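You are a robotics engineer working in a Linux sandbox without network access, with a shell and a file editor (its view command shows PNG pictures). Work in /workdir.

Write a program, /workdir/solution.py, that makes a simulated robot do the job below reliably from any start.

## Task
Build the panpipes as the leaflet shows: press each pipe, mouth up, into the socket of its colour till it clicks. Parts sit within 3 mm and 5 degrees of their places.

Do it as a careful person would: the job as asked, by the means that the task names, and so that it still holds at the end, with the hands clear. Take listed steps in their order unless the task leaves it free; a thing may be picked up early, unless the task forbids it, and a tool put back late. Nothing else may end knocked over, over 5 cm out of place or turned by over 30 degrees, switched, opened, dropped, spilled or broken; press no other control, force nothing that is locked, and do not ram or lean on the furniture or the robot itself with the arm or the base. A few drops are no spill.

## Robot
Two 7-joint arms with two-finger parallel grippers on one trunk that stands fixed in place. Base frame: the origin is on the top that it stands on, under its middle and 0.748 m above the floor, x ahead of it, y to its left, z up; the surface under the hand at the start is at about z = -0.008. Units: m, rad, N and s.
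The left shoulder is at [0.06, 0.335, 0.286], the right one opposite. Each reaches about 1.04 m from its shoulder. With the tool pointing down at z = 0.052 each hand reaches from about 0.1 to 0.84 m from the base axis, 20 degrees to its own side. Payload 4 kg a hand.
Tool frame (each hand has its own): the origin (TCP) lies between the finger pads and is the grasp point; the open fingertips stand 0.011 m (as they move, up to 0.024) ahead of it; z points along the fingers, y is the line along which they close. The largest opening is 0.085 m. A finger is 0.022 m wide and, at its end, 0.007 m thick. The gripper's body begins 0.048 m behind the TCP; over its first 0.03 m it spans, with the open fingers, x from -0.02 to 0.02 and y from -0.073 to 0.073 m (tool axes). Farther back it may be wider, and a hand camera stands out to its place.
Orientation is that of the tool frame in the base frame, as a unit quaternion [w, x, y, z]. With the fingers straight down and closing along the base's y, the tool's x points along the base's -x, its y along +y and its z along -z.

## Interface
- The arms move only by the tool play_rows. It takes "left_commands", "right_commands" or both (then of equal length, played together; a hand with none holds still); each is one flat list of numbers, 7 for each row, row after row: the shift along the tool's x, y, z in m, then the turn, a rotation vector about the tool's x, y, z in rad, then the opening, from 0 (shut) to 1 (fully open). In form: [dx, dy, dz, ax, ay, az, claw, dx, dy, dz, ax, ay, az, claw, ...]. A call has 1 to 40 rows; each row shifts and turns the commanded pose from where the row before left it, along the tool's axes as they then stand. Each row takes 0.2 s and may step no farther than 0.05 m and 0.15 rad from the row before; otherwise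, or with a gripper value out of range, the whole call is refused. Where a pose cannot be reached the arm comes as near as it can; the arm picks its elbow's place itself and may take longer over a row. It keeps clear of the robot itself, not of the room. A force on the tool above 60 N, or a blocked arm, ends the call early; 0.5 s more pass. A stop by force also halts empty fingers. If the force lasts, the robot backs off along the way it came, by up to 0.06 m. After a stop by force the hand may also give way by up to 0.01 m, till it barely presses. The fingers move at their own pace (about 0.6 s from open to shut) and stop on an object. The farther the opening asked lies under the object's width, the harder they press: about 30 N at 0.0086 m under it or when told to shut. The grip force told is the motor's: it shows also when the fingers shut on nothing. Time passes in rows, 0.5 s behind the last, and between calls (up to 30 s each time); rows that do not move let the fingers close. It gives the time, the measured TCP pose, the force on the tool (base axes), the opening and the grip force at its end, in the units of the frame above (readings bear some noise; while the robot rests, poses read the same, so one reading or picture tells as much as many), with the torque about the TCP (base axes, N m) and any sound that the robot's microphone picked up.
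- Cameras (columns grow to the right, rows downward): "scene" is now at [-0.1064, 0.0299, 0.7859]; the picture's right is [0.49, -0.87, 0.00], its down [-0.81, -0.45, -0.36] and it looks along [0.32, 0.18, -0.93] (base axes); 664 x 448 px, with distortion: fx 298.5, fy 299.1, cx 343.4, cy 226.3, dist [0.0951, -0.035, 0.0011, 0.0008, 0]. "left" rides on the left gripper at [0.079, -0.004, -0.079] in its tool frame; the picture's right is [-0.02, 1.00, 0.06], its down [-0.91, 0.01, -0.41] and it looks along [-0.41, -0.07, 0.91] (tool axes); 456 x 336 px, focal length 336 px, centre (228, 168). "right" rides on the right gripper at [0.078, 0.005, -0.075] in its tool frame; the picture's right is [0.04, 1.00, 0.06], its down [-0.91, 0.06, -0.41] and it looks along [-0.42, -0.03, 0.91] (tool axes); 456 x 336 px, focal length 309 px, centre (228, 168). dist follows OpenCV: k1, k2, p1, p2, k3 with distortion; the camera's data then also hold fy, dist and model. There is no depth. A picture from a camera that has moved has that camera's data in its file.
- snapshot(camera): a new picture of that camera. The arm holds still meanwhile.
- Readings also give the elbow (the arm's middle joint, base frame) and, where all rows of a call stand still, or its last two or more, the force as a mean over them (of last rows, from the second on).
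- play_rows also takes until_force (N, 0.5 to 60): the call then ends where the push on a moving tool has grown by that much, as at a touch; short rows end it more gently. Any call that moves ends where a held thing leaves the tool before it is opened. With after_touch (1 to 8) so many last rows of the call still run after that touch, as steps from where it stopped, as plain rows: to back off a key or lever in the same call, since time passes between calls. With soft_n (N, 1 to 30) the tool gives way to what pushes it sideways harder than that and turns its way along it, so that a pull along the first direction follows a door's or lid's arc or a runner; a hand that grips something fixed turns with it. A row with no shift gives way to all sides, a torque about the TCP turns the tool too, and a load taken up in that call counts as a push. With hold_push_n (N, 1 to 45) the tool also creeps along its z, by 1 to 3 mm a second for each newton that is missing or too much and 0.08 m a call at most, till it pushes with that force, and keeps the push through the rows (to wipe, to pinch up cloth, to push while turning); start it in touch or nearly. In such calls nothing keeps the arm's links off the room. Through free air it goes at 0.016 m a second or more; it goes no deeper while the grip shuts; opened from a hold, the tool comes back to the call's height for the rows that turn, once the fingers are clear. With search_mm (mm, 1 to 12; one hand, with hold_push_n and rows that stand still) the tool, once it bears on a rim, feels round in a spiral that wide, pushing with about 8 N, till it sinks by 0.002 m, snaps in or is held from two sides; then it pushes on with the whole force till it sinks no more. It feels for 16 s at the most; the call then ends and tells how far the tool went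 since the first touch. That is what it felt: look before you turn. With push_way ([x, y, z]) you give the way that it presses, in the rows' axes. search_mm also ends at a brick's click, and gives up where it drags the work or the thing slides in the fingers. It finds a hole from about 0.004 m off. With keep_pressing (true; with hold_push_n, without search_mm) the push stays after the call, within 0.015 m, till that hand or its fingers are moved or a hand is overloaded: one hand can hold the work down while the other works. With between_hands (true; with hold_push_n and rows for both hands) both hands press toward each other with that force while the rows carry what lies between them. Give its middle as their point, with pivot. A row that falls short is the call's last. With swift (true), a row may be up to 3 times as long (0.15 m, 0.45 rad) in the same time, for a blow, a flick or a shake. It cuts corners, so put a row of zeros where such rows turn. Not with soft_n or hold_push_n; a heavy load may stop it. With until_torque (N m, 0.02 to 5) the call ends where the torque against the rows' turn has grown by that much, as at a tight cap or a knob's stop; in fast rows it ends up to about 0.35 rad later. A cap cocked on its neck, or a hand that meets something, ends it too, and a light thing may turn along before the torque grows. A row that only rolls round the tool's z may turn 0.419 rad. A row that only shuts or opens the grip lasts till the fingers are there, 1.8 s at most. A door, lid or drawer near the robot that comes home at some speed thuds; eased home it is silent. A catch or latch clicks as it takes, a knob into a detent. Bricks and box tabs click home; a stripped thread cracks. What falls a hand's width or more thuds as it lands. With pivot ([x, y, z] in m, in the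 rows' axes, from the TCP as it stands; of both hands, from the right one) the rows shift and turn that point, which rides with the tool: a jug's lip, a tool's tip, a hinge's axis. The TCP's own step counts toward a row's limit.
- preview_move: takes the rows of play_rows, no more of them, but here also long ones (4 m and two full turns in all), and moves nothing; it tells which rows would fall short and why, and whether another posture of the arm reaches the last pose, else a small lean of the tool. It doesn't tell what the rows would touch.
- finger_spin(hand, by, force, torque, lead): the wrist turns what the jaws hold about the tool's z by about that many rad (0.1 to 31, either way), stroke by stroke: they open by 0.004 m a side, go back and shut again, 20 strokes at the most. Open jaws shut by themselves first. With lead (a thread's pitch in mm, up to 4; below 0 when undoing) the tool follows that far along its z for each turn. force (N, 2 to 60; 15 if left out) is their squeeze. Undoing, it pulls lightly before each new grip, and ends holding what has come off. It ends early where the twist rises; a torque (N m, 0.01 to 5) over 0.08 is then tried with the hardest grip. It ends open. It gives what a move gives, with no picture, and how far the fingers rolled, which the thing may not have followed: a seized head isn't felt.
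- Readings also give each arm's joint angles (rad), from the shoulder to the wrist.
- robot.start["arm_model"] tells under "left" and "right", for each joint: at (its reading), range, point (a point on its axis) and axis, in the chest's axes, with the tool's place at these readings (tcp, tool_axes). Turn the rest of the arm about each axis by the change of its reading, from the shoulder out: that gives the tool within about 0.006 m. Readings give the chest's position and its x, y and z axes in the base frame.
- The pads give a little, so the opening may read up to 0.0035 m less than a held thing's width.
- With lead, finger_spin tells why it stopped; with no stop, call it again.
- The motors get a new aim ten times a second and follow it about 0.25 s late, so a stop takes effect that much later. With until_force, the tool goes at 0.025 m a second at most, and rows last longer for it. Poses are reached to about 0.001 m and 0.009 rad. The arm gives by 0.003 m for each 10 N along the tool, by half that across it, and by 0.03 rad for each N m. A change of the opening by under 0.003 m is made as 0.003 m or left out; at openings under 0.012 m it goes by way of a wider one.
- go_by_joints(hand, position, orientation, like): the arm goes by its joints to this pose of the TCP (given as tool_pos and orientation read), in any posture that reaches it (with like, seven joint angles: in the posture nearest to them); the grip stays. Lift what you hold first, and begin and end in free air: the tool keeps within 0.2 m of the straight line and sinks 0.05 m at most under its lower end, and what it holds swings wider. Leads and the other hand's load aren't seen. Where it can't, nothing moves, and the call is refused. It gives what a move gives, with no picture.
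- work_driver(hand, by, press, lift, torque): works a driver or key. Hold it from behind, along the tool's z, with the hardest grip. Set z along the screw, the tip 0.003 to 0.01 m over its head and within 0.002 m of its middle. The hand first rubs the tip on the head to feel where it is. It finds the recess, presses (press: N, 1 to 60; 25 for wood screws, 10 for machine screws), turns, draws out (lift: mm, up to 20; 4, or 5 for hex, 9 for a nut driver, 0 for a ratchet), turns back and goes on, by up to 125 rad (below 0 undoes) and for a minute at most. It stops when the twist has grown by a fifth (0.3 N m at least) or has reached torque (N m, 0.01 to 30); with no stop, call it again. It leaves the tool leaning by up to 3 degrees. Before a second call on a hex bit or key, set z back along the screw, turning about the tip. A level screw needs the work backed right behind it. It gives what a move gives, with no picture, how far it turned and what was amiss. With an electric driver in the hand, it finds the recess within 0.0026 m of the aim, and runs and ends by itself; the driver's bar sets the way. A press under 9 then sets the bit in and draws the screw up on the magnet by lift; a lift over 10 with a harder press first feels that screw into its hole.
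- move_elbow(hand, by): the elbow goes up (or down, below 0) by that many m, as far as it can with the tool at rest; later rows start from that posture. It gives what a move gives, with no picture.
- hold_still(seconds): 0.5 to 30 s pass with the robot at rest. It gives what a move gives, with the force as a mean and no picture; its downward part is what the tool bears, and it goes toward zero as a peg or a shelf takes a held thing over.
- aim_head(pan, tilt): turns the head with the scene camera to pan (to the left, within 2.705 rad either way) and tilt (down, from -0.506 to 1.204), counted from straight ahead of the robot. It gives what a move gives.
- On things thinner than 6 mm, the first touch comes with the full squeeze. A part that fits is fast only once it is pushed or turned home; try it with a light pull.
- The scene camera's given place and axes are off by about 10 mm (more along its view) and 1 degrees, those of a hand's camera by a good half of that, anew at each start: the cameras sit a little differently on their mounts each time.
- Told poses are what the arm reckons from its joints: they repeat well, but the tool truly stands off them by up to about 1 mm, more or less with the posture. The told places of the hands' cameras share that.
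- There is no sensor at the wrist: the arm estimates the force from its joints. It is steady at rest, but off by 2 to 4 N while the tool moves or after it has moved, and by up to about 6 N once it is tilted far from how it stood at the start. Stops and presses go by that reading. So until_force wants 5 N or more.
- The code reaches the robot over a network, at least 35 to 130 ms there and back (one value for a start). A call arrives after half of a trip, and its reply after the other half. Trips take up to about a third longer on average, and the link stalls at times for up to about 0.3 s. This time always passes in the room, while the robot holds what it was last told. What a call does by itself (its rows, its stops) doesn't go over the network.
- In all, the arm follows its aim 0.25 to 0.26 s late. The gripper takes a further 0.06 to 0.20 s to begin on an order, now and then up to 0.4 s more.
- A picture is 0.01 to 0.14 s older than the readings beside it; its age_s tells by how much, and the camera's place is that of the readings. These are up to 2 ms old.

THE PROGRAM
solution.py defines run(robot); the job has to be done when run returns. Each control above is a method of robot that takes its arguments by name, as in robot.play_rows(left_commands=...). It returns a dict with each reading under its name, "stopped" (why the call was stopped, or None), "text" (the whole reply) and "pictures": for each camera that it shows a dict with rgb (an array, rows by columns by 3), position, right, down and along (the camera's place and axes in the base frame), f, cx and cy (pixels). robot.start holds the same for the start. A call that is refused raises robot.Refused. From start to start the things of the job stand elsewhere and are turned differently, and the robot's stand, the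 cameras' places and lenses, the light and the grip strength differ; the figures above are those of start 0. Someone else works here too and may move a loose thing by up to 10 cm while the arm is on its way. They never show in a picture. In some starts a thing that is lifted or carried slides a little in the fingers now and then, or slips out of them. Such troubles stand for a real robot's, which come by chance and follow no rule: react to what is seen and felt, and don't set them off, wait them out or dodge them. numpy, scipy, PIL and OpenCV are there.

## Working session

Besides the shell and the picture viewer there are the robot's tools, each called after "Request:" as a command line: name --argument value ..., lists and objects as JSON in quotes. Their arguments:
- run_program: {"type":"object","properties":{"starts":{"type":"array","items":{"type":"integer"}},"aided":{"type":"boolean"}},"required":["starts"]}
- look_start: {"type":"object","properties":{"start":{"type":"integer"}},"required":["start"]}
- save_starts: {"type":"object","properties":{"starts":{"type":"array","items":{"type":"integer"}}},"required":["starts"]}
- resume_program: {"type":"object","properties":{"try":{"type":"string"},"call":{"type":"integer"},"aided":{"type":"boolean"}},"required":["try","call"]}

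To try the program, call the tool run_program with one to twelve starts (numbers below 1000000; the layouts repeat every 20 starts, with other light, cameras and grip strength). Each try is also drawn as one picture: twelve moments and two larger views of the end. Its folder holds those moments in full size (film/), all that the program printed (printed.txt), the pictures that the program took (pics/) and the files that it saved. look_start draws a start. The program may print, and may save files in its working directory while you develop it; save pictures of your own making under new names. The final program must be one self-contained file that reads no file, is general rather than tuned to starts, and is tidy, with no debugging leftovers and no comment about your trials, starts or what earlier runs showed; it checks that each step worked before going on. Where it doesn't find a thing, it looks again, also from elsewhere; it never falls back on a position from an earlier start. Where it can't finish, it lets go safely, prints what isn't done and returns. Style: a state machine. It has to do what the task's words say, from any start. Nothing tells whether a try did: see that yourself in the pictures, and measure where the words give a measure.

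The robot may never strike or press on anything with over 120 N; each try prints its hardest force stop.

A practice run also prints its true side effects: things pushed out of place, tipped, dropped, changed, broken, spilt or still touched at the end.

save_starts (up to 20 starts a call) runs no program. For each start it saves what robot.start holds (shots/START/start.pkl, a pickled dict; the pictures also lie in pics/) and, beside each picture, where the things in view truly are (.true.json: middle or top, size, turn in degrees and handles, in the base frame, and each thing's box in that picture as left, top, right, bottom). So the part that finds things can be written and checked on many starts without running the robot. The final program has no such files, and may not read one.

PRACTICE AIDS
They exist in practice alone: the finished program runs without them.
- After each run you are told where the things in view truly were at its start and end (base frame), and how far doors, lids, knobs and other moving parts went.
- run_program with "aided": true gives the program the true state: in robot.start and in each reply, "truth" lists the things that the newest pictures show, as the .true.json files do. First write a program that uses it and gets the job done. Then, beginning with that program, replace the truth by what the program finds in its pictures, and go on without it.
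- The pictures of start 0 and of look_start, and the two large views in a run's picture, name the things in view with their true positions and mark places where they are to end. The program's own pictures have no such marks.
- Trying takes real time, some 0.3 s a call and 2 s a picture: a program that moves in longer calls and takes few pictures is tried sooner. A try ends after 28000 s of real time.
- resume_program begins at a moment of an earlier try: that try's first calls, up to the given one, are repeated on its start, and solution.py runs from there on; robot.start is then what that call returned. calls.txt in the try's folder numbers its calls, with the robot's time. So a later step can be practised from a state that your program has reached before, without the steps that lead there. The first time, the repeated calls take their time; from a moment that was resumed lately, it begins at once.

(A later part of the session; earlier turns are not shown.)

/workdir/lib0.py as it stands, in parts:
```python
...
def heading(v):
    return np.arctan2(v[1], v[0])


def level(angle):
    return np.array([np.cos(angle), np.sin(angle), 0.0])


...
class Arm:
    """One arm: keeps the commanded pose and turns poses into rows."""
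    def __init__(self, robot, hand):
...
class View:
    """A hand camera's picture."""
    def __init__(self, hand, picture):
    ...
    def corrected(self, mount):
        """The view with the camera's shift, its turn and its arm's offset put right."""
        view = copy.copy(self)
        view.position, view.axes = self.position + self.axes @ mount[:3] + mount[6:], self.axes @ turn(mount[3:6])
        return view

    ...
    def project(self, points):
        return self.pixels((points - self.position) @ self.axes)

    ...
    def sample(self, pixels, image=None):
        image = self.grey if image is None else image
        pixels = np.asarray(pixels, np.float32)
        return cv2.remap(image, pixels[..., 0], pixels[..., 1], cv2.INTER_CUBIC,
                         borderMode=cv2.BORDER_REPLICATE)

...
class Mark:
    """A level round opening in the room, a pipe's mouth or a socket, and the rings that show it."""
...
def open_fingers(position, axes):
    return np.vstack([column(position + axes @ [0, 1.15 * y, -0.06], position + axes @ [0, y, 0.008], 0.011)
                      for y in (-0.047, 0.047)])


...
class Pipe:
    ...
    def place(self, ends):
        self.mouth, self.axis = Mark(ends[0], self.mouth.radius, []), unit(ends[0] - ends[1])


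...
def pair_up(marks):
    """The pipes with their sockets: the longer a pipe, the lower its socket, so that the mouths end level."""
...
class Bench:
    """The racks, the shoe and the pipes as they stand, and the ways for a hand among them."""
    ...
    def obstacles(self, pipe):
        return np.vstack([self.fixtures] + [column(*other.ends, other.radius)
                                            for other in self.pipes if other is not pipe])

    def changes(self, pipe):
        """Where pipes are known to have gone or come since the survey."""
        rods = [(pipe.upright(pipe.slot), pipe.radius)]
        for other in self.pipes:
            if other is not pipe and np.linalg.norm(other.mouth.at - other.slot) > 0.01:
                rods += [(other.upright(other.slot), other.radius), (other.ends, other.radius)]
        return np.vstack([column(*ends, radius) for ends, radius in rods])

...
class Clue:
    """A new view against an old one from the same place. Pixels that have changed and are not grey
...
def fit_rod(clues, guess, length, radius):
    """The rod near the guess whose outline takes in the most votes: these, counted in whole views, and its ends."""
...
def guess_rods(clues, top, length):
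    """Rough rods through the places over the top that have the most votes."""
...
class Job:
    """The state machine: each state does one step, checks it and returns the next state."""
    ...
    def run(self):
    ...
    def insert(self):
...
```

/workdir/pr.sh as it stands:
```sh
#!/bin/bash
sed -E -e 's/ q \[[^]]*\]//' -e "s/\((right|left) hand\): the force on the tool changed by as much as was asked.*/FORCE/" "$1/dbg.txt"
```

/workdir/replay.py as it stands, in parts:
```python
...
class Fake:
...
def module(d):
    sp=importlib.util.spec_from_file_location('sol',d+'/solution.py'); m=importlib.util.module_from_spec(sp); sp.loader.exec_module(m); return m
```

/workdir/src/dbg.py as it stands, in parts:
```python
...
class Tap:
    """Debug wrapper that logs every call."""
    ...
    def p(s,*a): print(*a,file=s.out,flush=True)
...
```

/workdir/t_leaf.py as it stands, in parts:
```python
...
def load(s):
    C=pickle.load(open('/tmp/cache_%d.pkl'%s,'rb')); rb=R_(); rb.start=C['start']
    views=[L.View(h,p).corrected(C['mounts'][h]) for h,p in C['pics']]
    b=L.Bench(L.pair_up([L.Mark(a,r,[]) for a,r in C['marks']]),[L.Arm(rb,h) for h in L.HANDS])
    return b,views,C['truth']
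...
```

```bash
cd /workdir && cat src/30_chart.py t_leaf.py t_cache.py t_lost.py st.sh; ls runs /tmp/*.pkl
```

```text
class Mark:
    """A level round opening in the room, a pipe's mouth or a socket, and the rings that show it."""

    def __init__(self, at, radius, rings):
        self.at, self.radius, self.rings = at, radius, rings


class Chart:
    """The marks seen so far, fitted together with the errors of both cameras' mounts."""

    def __init__(self):
        self.mounts = {hand: np.zeros(9) for hand in HANDS}
        self.doubt = {hand: 0.02 for hand in HANDS}
        self.covariance = np.diag(np.tile(np.repeat([0.005, 0.008, 0.0006], 3), 2) ** 2)
        self.clear()

    def clear(self):
        """Forgets the marks, but not what they told about the mounts."""
        self.rings, self.marks = [], []
        self.prior = np.concatenate(list(self.mounts.values())), np.linalg.cholesky(np.linalg.inv(self.covariance))

    def rays(self, rings):
        views = [ring.view.corrected(self.mounts[ring.view.hand]) for ring in rings]
        origins, rays = [view.position for view in views], [view.rays(ring.pixel) for view, ring in zip(views, rings)]
        return np.reshape(origins, (-1, 3)), np.reshape(rays, (-1, 3)), np.array([ring.spread for ring in rings])

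    def misses(self, points, radii, rings, size_play=0.17):
        """For each opening and ring: how far the ring's ray passes the opening, if their sizes agree."""
        origins, rays, spreads = self.rays(rings)
        offsets = points[:, None] - origins
        sizes = -offsets[..., 2] * spreads / radii[:, None]
        return np.where(abs(sizes - 1) < size_play, np.linalg.norm(np.cross(offsets, rays), axis=2), 1.0)

    def crossings(self, hands):
        """Pairs of one hand's rings that may show the same opening, with its place and radius."""
        origins, rays, spreads = self.rays(self.rings)
        clean = np.array([ring.support > 0.8 for ring in self.rings])
        pairs = np.argwhere(np.triu((hands[:, None] == hands) & (rays @ rays.T < 0.985) & np.outer(clean, clean)))
        points = meeting_point(origins[pairs], rays[pairs])
        offsets = points[:, None] - origins[pairs]
        radii = -offsets[..., 2] * spreads[pairs]
        sound = ((np.linalg.norm(np.cross(offsets, rays[pairs]), axis=2).max(1) < 0.002)
                 & (points[:, 2] > 0.01) & (points[:, 2] < 0.25)
                 & (radii.min(1) > 0.0035) & (radii.max(1) < np.minimum(0.014, 1.15 * radii.min(1))))
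        return pairs[sound], points[sound], radii[sound].mean(1)

    def gather(self):
        """Shares out the rings: the crossing that most free rings agree on takes them first."""
        hands = np.array([ring.view.hand for ring in self.rings])
        doubts = np.array([self.doubt[hand] for hand in hands])
        pairs, points, radii = self.crossings(hands)
        seeds = pairs[:, 0]
        misses = self.misses(points, radii, self.rings)
        votes = np.maximum(0, 1 - misses / 0.003) * (hands[seeds, None] == hands)
        owners, possible = np.full(len(hands), -1), np.ones(len(pairs), bool)
        while possible.any():
            best = np.argmax(possible * (votes @ (owners < 0)))
            owners[(votes[best] > 0) & (owners < 0)] = best
            room = np.where(hands[seeds] == hands[seeds[best]], 0.013, max(0.013, doubts.max()))
            possible &= np.linalg.norm((points - points[best])[:, :2], axis=1) > room
            possible &= (misses[best][pairs] > 0.006).all(1)

        # rings that are off by no more than a mount's error join wherever only one pairing is possible
        chosen = np.unique(owners[owners >= 0])
        near = misses[chosen] < np.maximum(doubts[seeds[chosen], None], doubts)
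        together = np.array([[one.view is other.view for one in self.rings] for other in self.rings], int)
        for mark, ring in np.argwhere(near & (near @ together == 1) & (near.sum(0) == 1) & (owners < 0)):
            owners[ring] = chosen[mark]
        self.marks = [Mark(points[i], radii[i], list(itertools.compress(self.rings, owners == i))) for i in chosen]

    def adjust(self):
        """Bundle adjustment of the marks and the mounts."""
        which, rings = zip(*[(i, ring) for i, mark in enumerate(self.marks) for ring in mark.rings])
        hands = [list(HANDS).index(ring.view.hand) for ring in rings]
        positions, axes = np.array([ring.view.position for ring in rings]), np.array([ring.view.axes for ring in rings])
        seen = np.array([(ring.pixel - ring.view.middle) / ring.view.f for ring in rings])
        weights = np.array([[ring.view.f / (0.3 + 3 * (1 - ring.support))] for ring in rings])

        def misses(x):
            mounts, points = x[:18].reshape(2, 9), x[18:].reshape(-1, 3)[list(which)]
            rays = np.einsum("ni,nij->nj", points - positions - mounts[hands, 6:], axes) - mounts[hands, :3]
            rays = np.einsum("ni,nij->nj", rays, turn(mounts[:, 3:6])[hands])
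            miss = ((rays[:, :2] / rays[:, 2:] - seen) * weights).ravel()
            return np.append(miss / (1 + (miss / 2) ** 2) ** 0.25, (x[:18] - self.prior[0]) @ self.prior[1])

        fit = least_squares(misses, np.concatenate([*self.mounts.values(), *[mark.at for mark in self.marks]]),
                            x_scale=0.005, max_nfev=30)
        self.covariance = np.linalg.pinv(fit.jac.T @ fit.jac)[:18, :18]
        aim_error = np.array([[1, 0, 0, 0, 0.25, 0], [0, 1, 0, -0.25, 0, 0], [0, 0, 0.4, 0, 0, 0.1]])
        for i, hand in enumerate(HANDS):
            self.mounts[hand] = fit.x[9 * i:9 * i + 9]
            block = self.covariance[9 * i:9 * i + 6, 9 * i:9 * i + 6]
            self.doubt[hand] = min(0.02, 0.003 + 3 * np.sqrt(np.trace(aim_error @ block @ aim_error.T)))
        for mark, at in zip(self.marks, fit.x[18:].reshape(-1, 3)):
            origins, _, spreads = self.rays(mark.rings)
            mark.at, mark.radius = at, np.median(spreads * (origins[:, 2] - at[2]))

    def add(self, view):
        self.rings += view.find_rings()
        for _ in range(2 if self.rings else 0):
            self.gather()
            if self.marks:
                self.adjust()

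    def locate(self, mark, rings):
        """The mark as it stands with these new rings added, or None if they do not show it near its place."""
        misses = self.misses(mark.at[None], np.array([mark.radius]), rings, 0.35)[0]
        new = list(itertools.compress(rings, misses < 0.005))
        origins, rays, _ = self.rays(mark.rings + new)
        if not new or (rays @ rays.T).min() > 0.985:
            return None
        at = meeting_point(origins, rays, 1 / np.sum((origins - mark.at) ** 2, axis=1))
        return Mark(at, mark.radius, mark.rings + new) if np.linalg.norm(at - mark.at) < 0.008 else None
import pickle,sys,numpy as np,cv2,lib0 as L
class R_: pass
def load(s):
    C=pickle.load(open('/tmp/cache_%d.pkl'%s,'rb')); rb=R_(); rb.start=C['start']
    views=[L.View(h,p).corrected(C['mounts'][h]) for h,p in C['pics']]
    b=L.Bench(L.pair_up([L.Mark(a,r,[]) for a,r in C['marks']]),[L.Arm(rb,h) for h in L.HANDS])
    return b,views,C['truth']
if __name__=='__main__':
    ims=[]
    for s in range(14):
        b,views,T=load(s); c=b.clearing-0.105*b.front
        g=c+np.arange(0.36,0.04,-0.002)[:,None,None]*b.front+np.arange(-0.3,0.3,0.002)[:,None]*b.row
        st=np.array([np.where(v.inside(v.project(g))[...,None],v.sample(v.project(g),v.rgb)/np.median(v.grey),np.nan) for v in views])
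        ims.append(np.clip(np.nan_to_num(np.nanmedian(st,0))*100,0,255))
    ims+=[ims[0]*0]*2
    cv2.imwrite('/tmp/m.png',np.vstack([np.hstack(ims[i:i+4]) for i in range(0,16,4)])[...,::-1].astype(np.uint8))
"""Caches survey views, chart and truth for each layout."""
import pickle,sys,numpy as np,lib0 as L
for d in sys.argv[1:]:
    log=pickle.load(open(d+'/log.pkl','rb')); pics=[]; T={}
    for n,k,r in log:
        if n=='play_rows' and min(list(v for a,v in k.items() if 'commands' in a)[0][6::7])<0.9: break
        for t in r.get('truth',[]) or []: T[t['name']]=t
        if n=='snapshot': pics.append((k['camera'],r['pictures'][k['camera']]))
    c=L.Chart()
    for h,p in pics: c.add(L.View(h,p))
    s=int(d.split('start')[1])
    pickle.dump(dict(start=log[0][2],pics=pics,mounts=c.mounts,marks=[(m.at,m.radius) for m in c.marks],truth=T),open('/tmp/cache_%d.pkl'%s,'wb')); print(d,len(pics),len(c.marks))
import pickle,sys,time,numpy as np,cv2,lib0 as L
np.set_printoptions(suppress=True,precision=3,linewidth=200)
class R_: pass
def cases(d,only=None):
    start,R=pickle.load(open(d+'/rounds.pkl','rb')); rb=R_(); rb.start=start
    arms=[L.Arm(rb,h) for h in L.HANDS]; M=R[0]['mounts']
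    pipes=L.pair_up([L.Mark(a,r,[]) for a,r in R[0]['marks']]); bench=L.Bench(pipes,arms)
    for k in range(1,len(R)):
        if only and k not in only: continue
        pipe=pipes[R[k]['pipe']]; clues=[]
        others=np.vstack([np.zeros((0,4))]+[L.column(m-L.UP*p.length,m,p.radius) for p,s in zip(pipes,R[k]['seated']) for m in ([p.slot,p.home] if s else [p.slot] if p is pipe else [])])
        for a,b in zip(R[k-1]['views'],R[k]['views']):
            if a is None or b is None: continue
            o,n=[L.View(v['hand'],v).corrected(M[v['hand']]) for v in (a,b)]
            arm=arms[n.hand=='right']; pic=start['pictures'][n.hand]; C=np.array([pic['right'],pic['down'],pic['along']]).T
            p0,A0=arm.pose; A=n.axes@C.T@A0; p=n.position-A@arm.eye
            fingers=np.vstack([L.column(p+A@[0,y*1.15,-0.06],p+A@[0,y,0.008],0.011) for y in (-0.047,0.047)])
            clues.append(L.Clue(o,n,bench.top,others,np.vstack([fingers,bench.fixtures]+[L.post(p.home if s else p.slot,p.radius) for i,(p,s) in enumerate(zip(pipes,R[k]['seated'])) if s or i>R[k]['pipe']])))
        yield k,pipe,bench,clues,R[k]['truth'][pipe.colour+' banded pipe'],R
def bands(clues,ends,pipe):
    o=[]
    for e in (ends,ends[::-1]):
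        d,w=zip(*[c.band(e,pipe.radius) for c in clues]); o.append('%s %.0f'%((100*np.array(w)@np.array(d)/(sum(w)+1)).round().astype(int),sum(w)))
    return ' | '.join(o)
if __name__=='__main__':
  out={}
  for d in sys.argv[1:]:
    for k,pipe,bench,clues,t,R in cases(d):
        t0=time.time(); ends=L.find_pipe(clues,bench.top,pipe.length,pipe.radius)
        if ends is None: print(d[-7:],k,'None',t['centre']); continue
        ax=L.unit(ends[0]-ends[1])
        print(d[-7:],k,pipe.colour[:6].ljust(6),'err',((ends.mean(0)-t['centre'])*1e3).round(1),'tilt %.1f/%d'%(np.degrees(np.arccos(ax[2])),t['tilt']),bands(clues,ends,pipe),'%.1fs'%(time.time()-t0),flush=True)
        out[d,k]=(R[k]['pipe'],ends)
  pickle.dump(out,open('/tmp/ends_%s.pkl'%sys.argv[1][-1],'wb'))
#!/bin/bash
# log without the calls inside survey/search
./pr.sh $1 | awk '/^==/{s=$2} (s!="survey"&&s!="search"&&s!="inspect")||/^==|TRUTH/' | grep -v "snap [lr]" | sed -E 's/ T \[[^]]*\]//; s/  +/ /g' | cut -c1-190
/tmp/V.pkl
/tmp/cache_0.pkl
/tmp/cache_1.pkl
/tmp/cache_10.pkl
/tmp/cache_11.pkl
/tmp/cache_12.pkl
/tmp/cache_13.pkl
/tmp/cache_2.pkl
/tmp/cache_3.pkl
/tmp/cache_4.pkl
/tmp/cache_5.pkl
/tmp/cache_6.pkl
/tmp/cache_7.pkl
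/tmp/cache_8.pkl
/tmp/cache_9.pkl
/tmp/ends_5.pkl
/tmp/ends_9.pkl

runs:
002_start1
004_start1
006_start1
007_start0
007_start1
007_start12
007_start3
007_start33
008_start1
009_start1
010_start0
010_start1
010_start2
011_start10
011_start11
011_start12
011_start13
011_start2
011_start3
011_start4
011_start5
011_start6
011_start7
011_start8
011_start9
012_start10
012_start13
012_start5
012_start7
012_start8
012_start9
013_start13
013_start5
013_start8
013_start9
014_start12
014_start4
014_start6
014_start7
```

```bash
cd /workdir && OMP_NUM_THREADS=1 python t_leaf.py 2>/dev/null; python - <<'E'
import pickle
for s in (0,6):
    C=pickle.load(open('/tmp/cache_%d.pkl'%s,'rb'))
    for n,t in C['truth'].items():
        if 'pipe' not in n: print(s,n,{k:v for k,v in t.items() if k not in('name','box')})
E
ls runs/014_start6
```

```text
0 leaflet {'centre': [0.446, -0.002, 0.118], 'size': [0.397, 0.182, 0.251], 'yaw': -72.0, 'tilt': 0, 'foot_top_z': [-0.008, 0.243]}
6 kitchen roll {'centre': [0.37, 0.352, 0.115], 'size': [0.112, 0.112, 0.23], 'yaw': 117.0, 'tilt': 0, 'foot_top_z': [0.0, 0.23]}
6 leaflet {'centre': [0.451, -0.134, 0.123], 'size': [0.39, 0.179, 0.246], 'yaw': -89.0, 'tilt': 0, 'foot_top_z': [0.0, 0.246]}
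6 handbell {'centre': [0.32, -0.476, 0.066], 'size': [0.076, 0.066, 0.133], 'yaw': -17.0, 'tilt': 0, 'foot_top_z': [0.0, 0.133]}
calls.txt
dbg.txt
film
film.png
log.pkl
pics
printed.txt
solution.py
```

View /tmp/m.png

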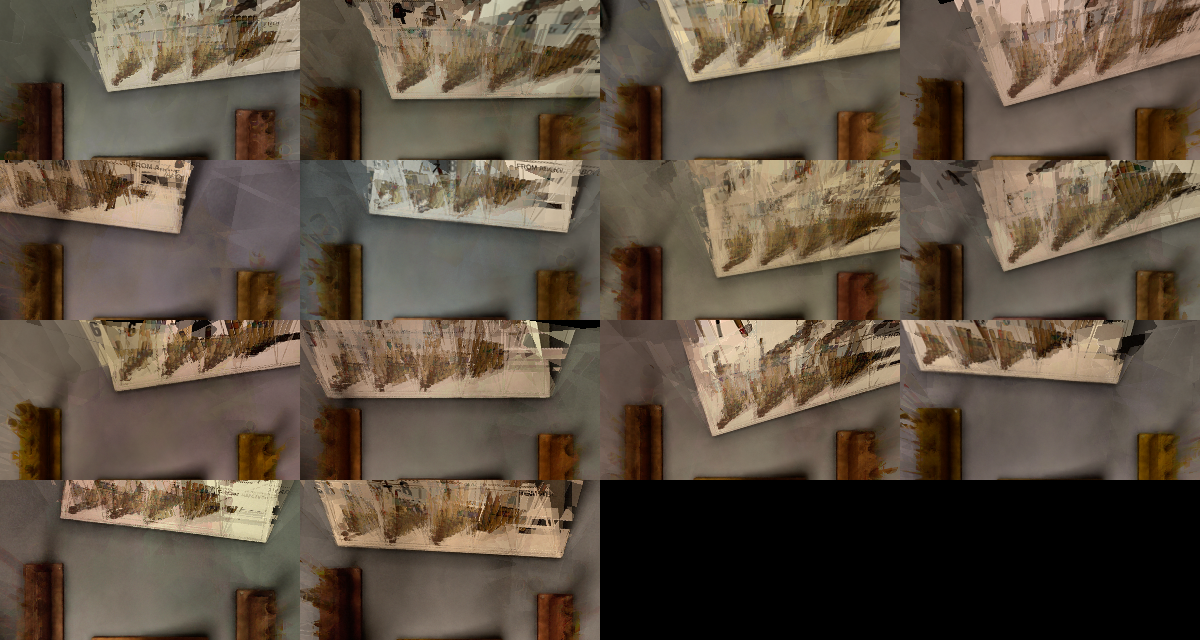

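View /workdir/start0/pics/000_scene.png

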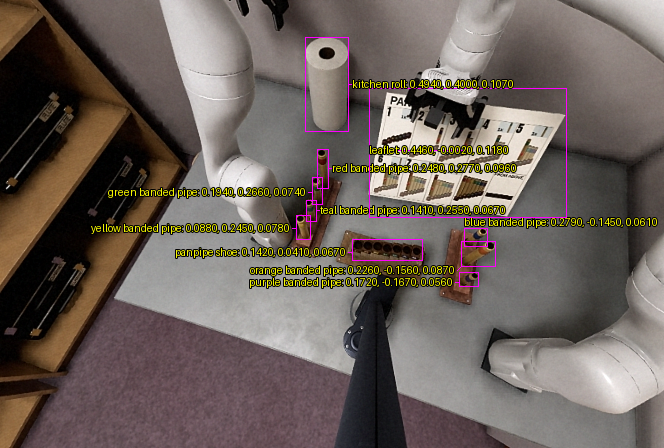

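```bash
cd /workdir && cat > t_leaf2.py <<'E'
import numpy as np,cv2,time,itertools,lib0 as L
from lib0 import *
from t_leaf import load
def find_leaflet(views, origin, front):
    """The two ends of the leaflet's lower edge: the longest straight step from the top to bright paper."""
    best, edge = 0.0, None
    spots = np.arange(-0.45, 0.45, 0.01)
    for angle in heading(front) + np.arange(-0.5, 0.5, 0.015):
        lines = origin + np.arange(0.06, 0.36, 0.003)[:, None, None] * level(angle) + spots[:, None] * level(angle + np.pi / 2)
        steps, seen = 0.0, 0.5
        for view in views:
            pixels = view.project(lines)
            light, inside = np.log(np.maximum(view.sample(pixels), 1)), view.inside(pixels)[2:-2]
            paper = light[4:] > np.log(np.median(view.grey))
            steps, seen = steps + inside * paper * np.clip((light[4:] - light[:-4]) / 0.6, 0, 1), seen + inside
        sums = np.cumsum(steps / seen - 0.4, axis=1)
        gains = sums - np.minimum.accumulate(sums, axis=1)
        line, last = np.unravel_index(gains.argmax(), gains.shape)
        if gains.max() > best:
            best, edge = gains.max(), lines[line + 2, [sums[line, :last].argmin(), last]]
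    return best,edge
if __name__=='__main__':
  ims=[]
  for s in range(14):
    b,views,T=load(s); c=b.clearing-0.105*b.front
    t0=time.time(); best,e=find_leaflet(views,c,b.front); t=T['leaflet']; y=np.radians(t['yaw'])
    a=level(y); n=level(y+np.pi/2); n*=np.sign(n@b.front); m=np.array(t['centre'])-n*t['size'][1]/2
    print(s,'%.1f'%best,'off',((e-m)@n*1e3).round(),'ends',((e-m)@a*1e3).round(),t['size'],'%.1fs'%(time.time()-t0))
E
OMP_NUM_THREADS=1 python t_leaf2.py
```

```text
0 20.0 off [ 3. -3.] ends [ 213. -197.] [0.397, 0.182, 0.251] 1.4s
1 17.8 off [2. 3.] ends [ 224. -216.] [0.437, 0.2, 0.276] 1.9s
2 21.0 off [7. 4.] ends [ 240. -220.] [0.436, 0.2, 0.276] 1.9s
3 21.5 off [2. 0.] ends [ 239. -221.] [0.442, 0.203, 0.279] 4.2s
4 18.6 off [ 1. -4.] ends [ 213. -197.] [0.405, 0.186, 0.256] 2.4s
5 19.5 off [5. 2.] ends [ 207. -193.] [0.395, 0.181, 0.249] 2.4s
6 17.9 off [7. 1.] ends [ 209. -191.] [0.39, 0.179, 0.246] 2.3s
7 23.1 off [ 3. -1.] ends [ 235. -225.] [0.45, 0.206, 0.284] 2.2s
8 17.2 off [10.  2.] ends [ 226. -204.] [0.414, 0.19, 0.262] 2.3s
9 19.2 off [5. 5.] ends [ 228. -222.] [0.44, 0.202, 0.278] 2.6s
10 18.8 off [3. 7.] ends [ 220. -200.] [0.412, 0.189, 0.26] 2.3s
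11 18.3 off [-1.  4.] ends [ 201. -199.] [0.391, 0.179, 0.247] 2.0s
12 19.8 off [7. 3.] ends [ 215. -205.] [0.412, 0.189, 0.261] 2.5s
13 22.5 off [1. 1.] ends [ 229. -231.] [0.446, 0.205, 0.282] 2.3s
```

```bash
cd /workdir && ./st.sh runs/014_start4 | grep -n -A60 "== carry green" | head -150 | cut -c1-200; cat replay.py | head -40
```

```text
163:== carry green
164- # 536 815.5 play l [0.2898, 0.0748, 0.2309] F [0.3, 2.9, 1.4] w 0.0 51.3 el 0.312 ['heard: thud', 'stopped in row 18 (left hand): the held thing left the tool; the commanded pose is now the
165-== recover green
166- # 537 816.6 play l [0.2896, 0.0743, 0.2309] F [0.8, 4.3, 1.3] w 0.0319 0.1 el 0.312 
167- # 538 818.2 play l [0.2898, 0.0752, 0.2813] F [0.4, 2.7, -0.8] w 0.0319 0.0 el 0.321 
168-== search green
169-TRUTH search green [0.29, 0.095, 0.062] tilt 0 [-0.006, 0.129] in hand [-88.8 -96. 189.3] mid [0.258 0.207 0.044] ax [0.98 0.18 0.03] yaw -111.0
170-== pick_up green
171-TRUTH pick_up green [0.29, 0.095, 0.062] tilt 0 [-0.006, 0.129] in hand [-88.8 -96. 189.3] mid [0.258 0.207 0.044] ax [0.98 0.18 0.03] yaw -111.0
172-== roll green
173- # 601 890.6 play r [0.2257, -0.003, 0.2809] F [-0.8, 0.7, -1.3] w 0.0851 0.0 el -0.239 
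174- # 602 892.0 play r [0.2252, -0.0033, 0.3589] F [0.0, 1.4, -0.4] w 0.0851 0.1 el -0.257 
175- # 603 901.6 go_b r [0.3796, -0.3196, 0.4499] F [0.3, 2.5, -0.4] w 0.0851 0.1 el -0.334 
176- # 605 905.0 play l [0.2586, 0.2021, 0.2796] F [0.0, 2.0, 0.1] w 0.0 46.9 el 0.342 
177- # 607 913.4 play l [0.259, 0.2035, 0.0867] F [-0.6, 1.6, 2.8] w 0.0 47.2 el 0.267 {'until_force': 8} 
178- # 608 914.1 play l [0.2592, 0.2034, 0.087] F [-0.5, 1.7, 2.8] w 0.0 47.4 el 0.267 
179- # 609 916.5 play l [0.2592, 0.2038, 0.0683] F [-1.7, 0.6, 0.9] w 0.0 47.0 el 0.251 {'until_force': 6.0} 
180- # 610 918.0 play l [0.2607, 0.1929, 0.0863] F [-1.0, 1.3, -2.1] w 0.0 47.1 el 0.261 {'until_force': 8} 
181- # 611 918.8 play l [0.2611, 0.193, 0.0852] F [-0.4, 2.1, -0.2] w 0.0 47.4 el 0.260 
182- # 612 921.1 play l [0.2607, 0.1934, 0.0667] F [-0.4, 1.6, 1.1] w 0.0 46.8 el 0.245 {'until_force': 6.0} 
183- # 613 922.7 play l [0.263, 0.1824, 0.0866] F [-0.3, 1.1, -1.5] w 0.0 46.4 el 0.256 {'until_force': 8} 
184- # 614 923.4 play l [0.2629, 0.1825, 0.0863] F [-0.4, 1.1, -1.6] w 0.0 46.8 el 0.256 
185- # 615 925.8 play l [0.2622, 0.183, 0.0675] F [0.2, 0.9, 2.5] w 0.0 47.3 el 0.241 {'until_force': 6.0} 
186- # 616 928.1 play l [0.2621, 0.1826, 0.2804] F [-1.8, 1.5, -1.1] w 0.0 46.7 el 0.337 
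187-TRUTH roll green [0.29, 0.095, 0.062] tilt 0 [-0.006, 0.129] in hand [122.3 -10.4 202.7] mid [0.258 0.207 0.044] ax [0.98 0.18 0.03] yaw -111.0
188-== search green
189-TRUTH search green [0.29, 0.095, 0.062] tilt 0 [-0.006, 0.129] in hand [-89.5 -95.2 189.7] mid [0.261 0.209 0.043] ax [0.98 0.2 0.02] yaw -111.0
190-== pick_up green
191-TRUTH pick_up green [0.29, 0.095, 0.062] tilt 0 [-0.006, 0.129] in hand [-89.5 -95.2 189.7] mid [0.261 0.209 0.043] ax [0.98 0.2 0.02] yaw -111.0
192-== roll green
193- # 664 980.4 play r [0.225, -0.0044, 0.28] F [-0.5, 1.4, -1.8] w 0.0851 0.1 el -0.230 
194- # 665 981.8 play r [0.2243, -0.0043, 0.3599] F [-0.8, 0.9, -2.0] w 0.0851 0.0 el -0.249 
195- # 666 991.3 go_b r [0.3798, -0.3198, 0.4498] F [-0.1, 1.6, -0.1] w 0.0851 0.0 el -0.333 
196- # 668 994.5 play l [0.262, 0.1994, 0.2803] F [-1.6, 2.1, 0.8] w 0.0 52.9 el 0.328 
197- # 670 1003.0 play l [0.2619, 0.2021, 0.0844] F [-0.8, 1.3, 2.7] w 0.0 53.2 el 0.255 {'until_force': 8} 
198- # 671 1003.8 play l [0.2619, 0.2021, 0.0843] F [-0.8, 1.2, 2.6] w 0.0 52.7 el 0.255 
199- # 672 1006.0 play l [0.2629, 0.2014, 0.0733] F [-0.9, -0.6, 4.2] w 0.0 52.5 el 0.250 {'until_force': 6.0} ["stopped in row 9 FORCE
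200- # 673 1006.8 play l [0.2626, 0.201, 0.0733] F [0.2, 0.3, 5.6] w 0.0 53.1 el 0.251 
201- # 674 1010.1 play l [0.2672, 0.1795, 0.0713] F [-1.8, 1.6, 10.9] w 0.0 53.2 el 0.242 
202- # 675 1011.5 play l [0.2657, 0.1825, 0.0799] F [-1.6, 2.9, -0.8] w 0.0 52.7 el 0.243 
203- # 676 1012.4 play l [0.2652, 0.1906, 0.0834] F [-1.3, -1.2, -0.2] w 0.0 52.6 el 0.249 {'until_force': 8} 
204- # 677 1013.2 play l [0.2653, 0.1903, 0.0834] F [-1.4, -1.2, -0.2] w 0.0 52.6 el 0.249 
205- # 678 1015.5 play l [0.2646, 0.1902, 0.0654] F [0.0, 1.4, 3.5] w 0.0 53.5 el 0.236 {'until_force': 6.0} 
206- # 679 1017.1 play l [0.2673, 0.1802, 0.0833] F [0.0, 1.5, 0.0] w 0.0 53.1 el 0.244 {'until_force': 8} 
207- # 680 1017.8 play l [0.2662, 0.18, 0.0833] F [0.4, 1.0, -0.1] w 0.0 52.6 el 0.243 
208- # 681 1020.1 play l [0.2663, 0.1804, 0.0649] F [1.0, -1.1, 2.9] w 0.0 52.7 el 0.230 {'until_force': 6.0} 
209- # 682 1022.5 play l [0.2659, 0.1799, 0.2799] F [1.3, 0.3, 0.1] w 0.0 53.0 el 0.321 
210-TRUTH roll green [0.305, 0.009, 0.003] tilt 90 [-0.009, 0.016] in hand [248.6 -4.7 213.5] mid [0.261 0.209 0.043] ax [0.98 0.2 0.02] yaw -170.0
211-== search green
212-TRUTH search green [0.305, 0.009, 0.003] tilt 90 [-0.009, 0.016] in hand [ -9. -79.6 257.2] mid [0.261 0.21 0.043] ax [0.98 0.2 0.02] yaw -170.0
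213-== pick_up green
214-TRUTH pick_up green [0.305, 0.009, 0.003] tilt 90 [-0.009, 0.016] in hand [ -9. -79.6 257.2] mid [0.261 0.21 0.043] ax [0.98 0.2 0.02] yaw -170.0
215-== roll green
216- # 730 1074.6 play r [0.2251, -0.0045, 0.2802] F [-0.8, 0.6, -2.5] w 0.0851 0.0 el -0.225 
217- # 731 1076.0 play r [0.2249, -0.0042, 0.3605] F [-0.5, -0.3, -1.3] w 0.0851 0.1 el -0.246 
218- # 732 1085.3 go_b r [0.3799, -0.3201, 0.4501] F [0.3, 1.8, -0.3] w 0.0851 0.0 el -0.332 
219- # 734 1088.9 play l [0.2622, 0.1997, 0.2799] F [0.3, 0.7, 1.5] w 0.0 52.7 el 0.335 
220- # 736 1097.5 play l [0.2623, 0.2018, 0.0837] F [-0.4, -0.1, 2.3] w 0.0 53.3 el 0.274 {'until_force': 8} 
221- # 737 1098.2 play l [0.2624, 0.2015, 0.084] F [-0.4, -0.1, 2.3] w 0.0 52.9 el 0.274 
222- # 738 1100.6 play l [0.263, 0.2017, 0.0656] F [-1.6, 0.7, 3.3] w 0.0 53.2 el 0.261 {'until_force': 6.0} 
223- # 739 1102.1 play l [0.2635, 0.1905, 0.0841] F [-0.2, 1.2, 0.9] w 0.0 52.1 el 0.267 {'until_force': 8} 
--
277:== carry green
278- # 961 1426.6 play l [0.2317, -0.003, 0.2459] F [-1.5, 3.1, 0.6] w 0.0179 66.0 el 0.267 
279-TRUTH carry green [0.232, -0.003, 0.185] tilt 0 [0.117, 0.252] in hand [ 0.1 -0.5 60.9] believed [ 0.1 0. 60.9] mid [ 0.344 -0.029 0.062] ax [0. 0. 1.] yaw -137.0
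280-== insert green
281- # 963 1428.6 play l [0.2319, -0.0031, 0.2212] F [0.0, -0.1, 1.9] w 0.0179 65.8 el 0.258 {'until_force': 8} 
282- # 964 1432.5 play l [0.2321, -0.0032, 0.1921] F [-0.7, -0.5, 2.3] w 0.0179 66.0 el 0.245 {'until_force': 6.0} ["stopped in row 17 FORCE
283-== press green
284- # 965 1433.4 play l [0.2322, -0.0036, 0.192] F [-1.4, 0.9, 10.7] w 0.0179 65.7 el 0.244 
285- # 966 1434.2 play l [0.2321, -0.0034, 0.1919] F [-1.7, 1.0, 15.2] w 0.0179 65.5 el 0.245 
286- # 967 1434.9 play l [0.2321, -0.0036, 0.1918] F [-2.0, 1.5, 19.3] w 0.0179 66.2 el 0.245 
287- # 968 1435.7 play l [0.2317, -0.0034, 0.191] F [-1.5, 1.1, 22.5] w 0.0179 65.6 el 0.245 ['heard: snap']
288- # 969 1436.6 play l [0.2319, -0.0035, 0.1911] F [-0.2, -1.0, 3.5] w 0.0179 65.5 el 0.245 
289- # 970 1437.5 play l [0.2318, -0.0035, 0.1911] F [0.7, 0.3, 3.1] w 0.0315 0.1 el 0.245 
290- # 971 1439.1 play l [0.2317, -0.0032, 0.2413] F [-0.8, 2.0, -2.4] w 0.0312 0.0 el 0.266 
291-== choose green
292-== approach yellow
293- # 972 1440.9 play l [0.2316, -0.0036, 0.3597] F [-0.1, -0.1, -0.8] w 0.0315 0.0 el 0.290 
294- # 973 1444.5 go_b l [0.3601, 0.4506, 0.4503] F [-1.0, -1.1, 0.6] w 0.0315 0.1 el 0.339 
295- # 975 1447.7 play r [0.316, -0.1946, 0.1912] F [-0.7, 0.4, 1.8] w 0.0327 0.1 el -0.312 
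296-== grasp yellow
297- # 978 1448.9 play r [0.316, -0.1957, 0.18] F [-0.5, 0.1, 2.7] w 0.0327 0.1 el -0.308 
298- # 979 1453.4 play r [0.3159, -0.1961, 0.142] F [-0.3, 1.1, 2.5] w 0.0327 0.1 el -0.293 {'until_force': 8} 
299- # 980 1454.6 play r [0.3157, -0.1962, 0.1419] F [-0.3, 1.0, 2.5] w 0.0186 65.9 el -0.293 
300-== carry yellow
301- # 982 1461.0 play r [0.228, 0.0183, 0.2444] F [2.0, 1.9, 0.5] w 0.0186 65.1 el -0.249 
302-TRUTH carry yellow [0.227, 0.02, 0.18] tilt 0 [0.109, 0.251] in hand [ 1.9 -0.6 64.4] believed [ 0.5 0. 64.3] mid [ 0.316 -0.196 0.078] ax [0. 0. 1.] yaw -24.0
303-== insert yellow
304- # 984 1462.8 play r [0.227, 0.018, 0.2209] F [-0.1, 1.2, 2.2] w 0.0186 65.4 el -0.240 {'until_force': 8} 
305- # 985 1466.6 play r [0.2273, 0.0183, 0.192] F [0.5, 1.6, 3.9] w 0.0186 65.7 el -0.227 {'until_force': 6.0} ["stopped in row 17 FORCE
306-== press yellow
307- # 986 1467.6 play r [0.2276, 0.0188, 0.1918] F [-0.1, 0.1, 12.0] w 0.0186 65.8 el -0.226 
308- # 987 1468.3 play r [0.2273, 0.0186, 0.1908] F [0.6, 0.5, 14.1] w 0.0186 65.7 el -0.226 ['heard: snap']
309- # 988 1469.1 play r [0.2274, 0.0185, 0.1909] F [0.7, 1.9, 3.6] w 0.0186 66.0 el -0.226 
310- # 989 1470.0 play r [0.2274, 0.0185, 0.1908] F [0.4, 2.1, 3.0] w 0.0323 0.1 el -0.226 
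311- # 990 1471.5 play r [0.2268, 0.0183, 0.2412] F [0.1, 1.4, -0.4] w 0.0323 0.0 el -0.249 
312-== choose yellow
313-== approach orange
314- # 992 1474.6 play r [0.3688, -0.184, 0.2075] F [-0.6, 1.3, 2.3] w 0.0323 0.0 el -0.309 
315-== grasp orange
316- # 995 1475.7 play r [0.3677, -0.184, 0.196] F [-0.5, 1.4, 2.5] w 0.0323 0.0 el -0.307 
317- # 996 1480.1 play r [0.3677, -0.1847, 0.1586] F [0.6, 1.6, 2.8] w 0.0323 0.1 el -0.299 {'until_force': 8} 
318- # 997 1481.2 play r [0.3677, -0.1847, 0.1586] F [0.6, 1.4, 3.1] w 0.0198 66.0 el -0.299 
319-== carry orange
320- # 999 1487.8 play r [0.2213, 0.0402, 0.2452] F [0.9, 0.1, 1.0] w 0.0198 65.8 el -0.231 
321-TRUTH carry orange [0.221, 0.04, 0.171] tilt 0 [0.092, 0.25] in hand [-0.2 -0.1 74.2] believed [ 0.3 0. 72.8] mid [ 0.368 -0.184 0.086] ax [0. 0. 1.] yaw -110.0
322-== insert orange
323- # 1001 1489.8 play r [0.2225, 0.0414, 0.2208] F [-0.5, 1.1, 3.0] w 0.0198 65.7 el -0.221 {'until_force': 8} 
324- # 1002 1493.8 play r [0.2229, 0.0417, 0.1935] F [-0.1, 1.3, 3.6] w 0.0198 66.2 el -0.208 {'until_force': 6.0} ["stopped in row 17 FORCE
325-== press orange
326- # 1003 1494.7 play r [0.2229, 0.0424, 0.1934] F [-0.4, 0.5, 11.0] w 0.0198 66.1 el -0.208 
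327- # 1004 1495.5 play r [0.2226, 0.0422, 0.1933] F [-0.3, 0.8, 14.6] w 0.0198 65.8 el -0.208 
328- # 1005 1496.2 play r [0.2228, 0.0424, 0.1924] F [-1.6, 0.0, 18.0] w 0.0198 65.4 el -0.207 ['heard: snap']
329- # 1006 1497.2 play r [0.2227, 0.0423, 0.1924] F [0.0, 1.5, 3.3] w 0.0198 65.8 el -0.208 
330- # 1007 1498.3 play r [0.2227, 0.0423, 0.1923] F [-0.2, 1.4, 2.8] w 0.0331 0.1 el -0.208 
331- # 1008 1499.9 play r [0.2226, 0.042, 0.2424] F [-0.4, 1.5, -0.6] w 0.0331 0.0 el -0.229 
332-== choose orange
333-== approach red
334- # 1009 1501.7 play r [0.2225, 0.0421, 0.3601] F [-0.5, 1.1, 0.6] w 0.0331 0.1 el -0.255 
335- # 1010 1504.9 go_b r [0.3797, -0.3202, 0.4505] F [-0.6, 2.0, -0.1] w 0.0331 0.0 el -0.334 
336- # 1012 1508.6 play l [0.3323, 0.237, 0.2257] F [-1.6, 1.1, -0.2] w 0.0346 0.0 el 0.333 
337-== grasp red
"""Replays a logged run through its own solution.py (replies from the log)."""
import pickle,sys,importlib.util,numpy as np
class Done(BaseException): pass
class Fake:
    class Refused(Exception): pass
    def __init__(s,log,hook=None): s.log=log; s.start=log[0][2]; s.n=0; s.hook=hook
    def __getattr__(s,name):
        def g(**k):
            s.n+=1
            if s.n>=len(s.log): raise Done
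            assert s.log[s.n][0]==name,(s.n,name,s.log[s.n][0])
            return s.log[s.n][2]
        return g
def module(d):
    sp=importlib.util.spec_from_file_location('sol',d+'/solution.py'); m=importlib.util.module_from_spec(sp); sp.loader.exec_module(m); return m
```

```bash
cd /workdir && mkdir -p /tmp/rp cases && cat > t_cases.py <<'E'
"""Extracts the searches of a logged run: clue arguments, bench state and truth."""
import sys,os,pickle,numpy as np
sys.path.insert(0,'/workdir')
from replay import *
for d in sys.argv[1:]:
    d=os.path.abspath(os.path.join('/workdir',d)); log=pickle.load(open(d+'/log.pkl','rb')); m=module(d); os.chdir('/tmp/rp')
    out=[]; fake=Fake(log); J=[]
    ji=m.Job.__init__
    def init(s,r): ji(s,r); J.append(s)
    m.Job.__init__=init; m.Tap.save=lambda s:None
    ci=m.Clue.__init__
    def vd(v): return dict(hand=v.hand,rgb=v.rgb.astype(np.uint8),position=v.position,right=v.axes[:,0],down=v.axes[:,1],along=v.axes[:,2],f=v.f,cx=v.middle[0]+.5,cy=v.middle[1]+.5)
    def cinit(s,old,new,*a): ci(s,old,new,*a); s.args=(vd(old),vd(new),J[0].arm.pose)
    m.Clue.__init__=cinit; fp=m.find_pipe
    def find(clues,*a):
        r=fp(clues,*a); job=J[0]; T={}
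        for _,_,x in log[:fake.n+1]:
            for t in x.get('truth',[]) or []: T[t['name']]=t
        out.append(dict(n=fake.n,clues=[c.args for c in clues],found=r,which=job.bench.pipes.index(job.pipe),truth=T.get(job.pipe.colour+' banded pipe'),start=log[0][2],
            marks=[(k.at,k.radius) for k in job.chart.marks],ends=[p.ends for p in job.bench.pipes],views=[vd(v.corrected(job.chart.mounts[a.hand])) for a,_,v in job.stations]))
        return r
    m.find_pipe=find
    try: m.run(fake)
    except (Done,AssertionError) as e: print('end',fake.n,repr(e))
    pickle.dump(out,open('/workdir/cases/%s.pkl'%os.path.basename(d),'wb')); print(d,len(out))
E
export OMP_NUM_THREADS=1; (python t_cases.py runs/014_start4 runs/014_start7 & python t_cases.py runs/014_start6 runs/014_start12; wait); ls -la cases
```

```text
carry (purple): the pipe slipped out of the fingers
elbows 0.445 -0.3732 calls 332
end 332 AssertionError((332, 'go_by_joints', 'preview_move'))
/workdir/runs/014_start6 3
carry (teal): the pipe slipped out of the fingers
All pipes have clicked home.
elbows 0.361 -0.4062 calls 329
/workdir/runs/014_start12 1
carry (purple): the pipe slipped out of the fingers
pick_up (purple): the fingers missed the pipe
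pick_up (purple): the fingers missed the pipe
carry (green): the pipe slipped out of the fingers
elbows 0.5029 -0.3791 calls 700
end 700 Done()
/workdir/runs/014_start4 7
All pipes have clicked home.
elbows 0.4109 -0.3628 calls 287
/workdir/runs/014_start7 0
total 321636
drwxr-xr-x 2 agent agent      4096 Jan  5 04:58 .
drwxr-xr-x 9 agent agent      4096 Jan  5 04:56 ..
-rw-r--r-- 1 agent agent  32182073 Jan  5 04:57 014_start12.pkl
-rw-r--r-- 1 agent agent 205158737 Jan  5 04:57 014_start4.pkl
-rw-r--r-- 1 agent agent  91988024 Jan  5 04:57 014_start6.pkl
-rw-r--r-- 1 agent agent         5 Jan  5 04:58 014_start7.pkl
```

```bash
cd /workdir && cat > t_c2.py <<'E'
import pickle,sys,time,numpy as np,cv2,lib0 as L
np.set_printoptions(suppress=True,precision=3,linewidth=200)
class R_: pass
def V(d): return L.View(d['hand'],d)
def bench_of(c):
    rb=R_(); rb.start=c['start']; arms=[L.Arm(rb,h) for h in L.HANDS]
    pipes=L.pair_up([L.Mark(a,r,[]) for a,r in c['marks']])
    b=L.Bench(pipes,arms,[V(v) for v in c['views']]) if L.Bench.__init__.__code__.co_argcount>3 else L.Bench(pipes,arms)
    for p,e in zip(pipes,c['ends']): p.place(e)
    return b,pipes[c['which']]
def clues_of(c,b,pipe):
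    return [L.Clue(V(o),V(n),b.top,b.changes(pipe),np.vstack([b.obstacles(pipe),L.open_fingers(*pose)])) for o,n,pose in c['clues']]
if __name__=='__main__':
    c=pickle.load(open(sys.argv[1],'rb'))[int(sys.argv[2])]; b,pipe=bench_of(c); cl=clues_of(c,b,pipe); print(c['n'],c['found'],c['truth'])
    ims=[]
    for k,(o,n,_) in list(zip(cl,c['clues']))[:8]:
        v=k.votes; im=np.dstack([np.clip(v,0,1)*255,np.clip(v,0,1)*255,np.clip(-v,0,1)*120]).astype(np.uint8)
        ims.append(np.vstack([o['rgb'],n['rgb'],im]))
    cv2.imwrite('/tmp/m.png',cv2.resize(np.hstack(ims[:5]),None,fx=.8,fy=.8,interpolation=cv2.INTER_AREA)[...,::-1])
    for g in L.guess_rods(cl,b.top,pipe.length): s,e=L.fit_rod(cl,g,pipe.length,pipe.radius); print('%.1f'%s,e.ravel())
E
OMP_NUM_THREADS=1 python t_c2.py cases/014_start4.pkl 5
```

```text
598 [[0.325 0.219 0.047]
 [0.192 0.195 0.042]] {'name': 'green banded pipe', 'centre': [0.29, 0.095, 0.062], 'size': [0.018, 0.018, 0.135], 'yaw': -111.0, 'tilt': 0, 'foot_top_z': [-0.006, 0.129]}
7.7 [ 0.291  0.095 -0.002  0.289  0.095  0.133]
2.1 [ 0.355  0.215  0.002  0.223  0.191 -0.005]
9.5 [0.192 0.195 0.042 0.325 0.219 0.047]
8.3 [0.325 0.218 0.048 0.192 0.195 0.042]
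7.9 [0.343 0.217 0.053 0.21  0.202 0.04 ]
```

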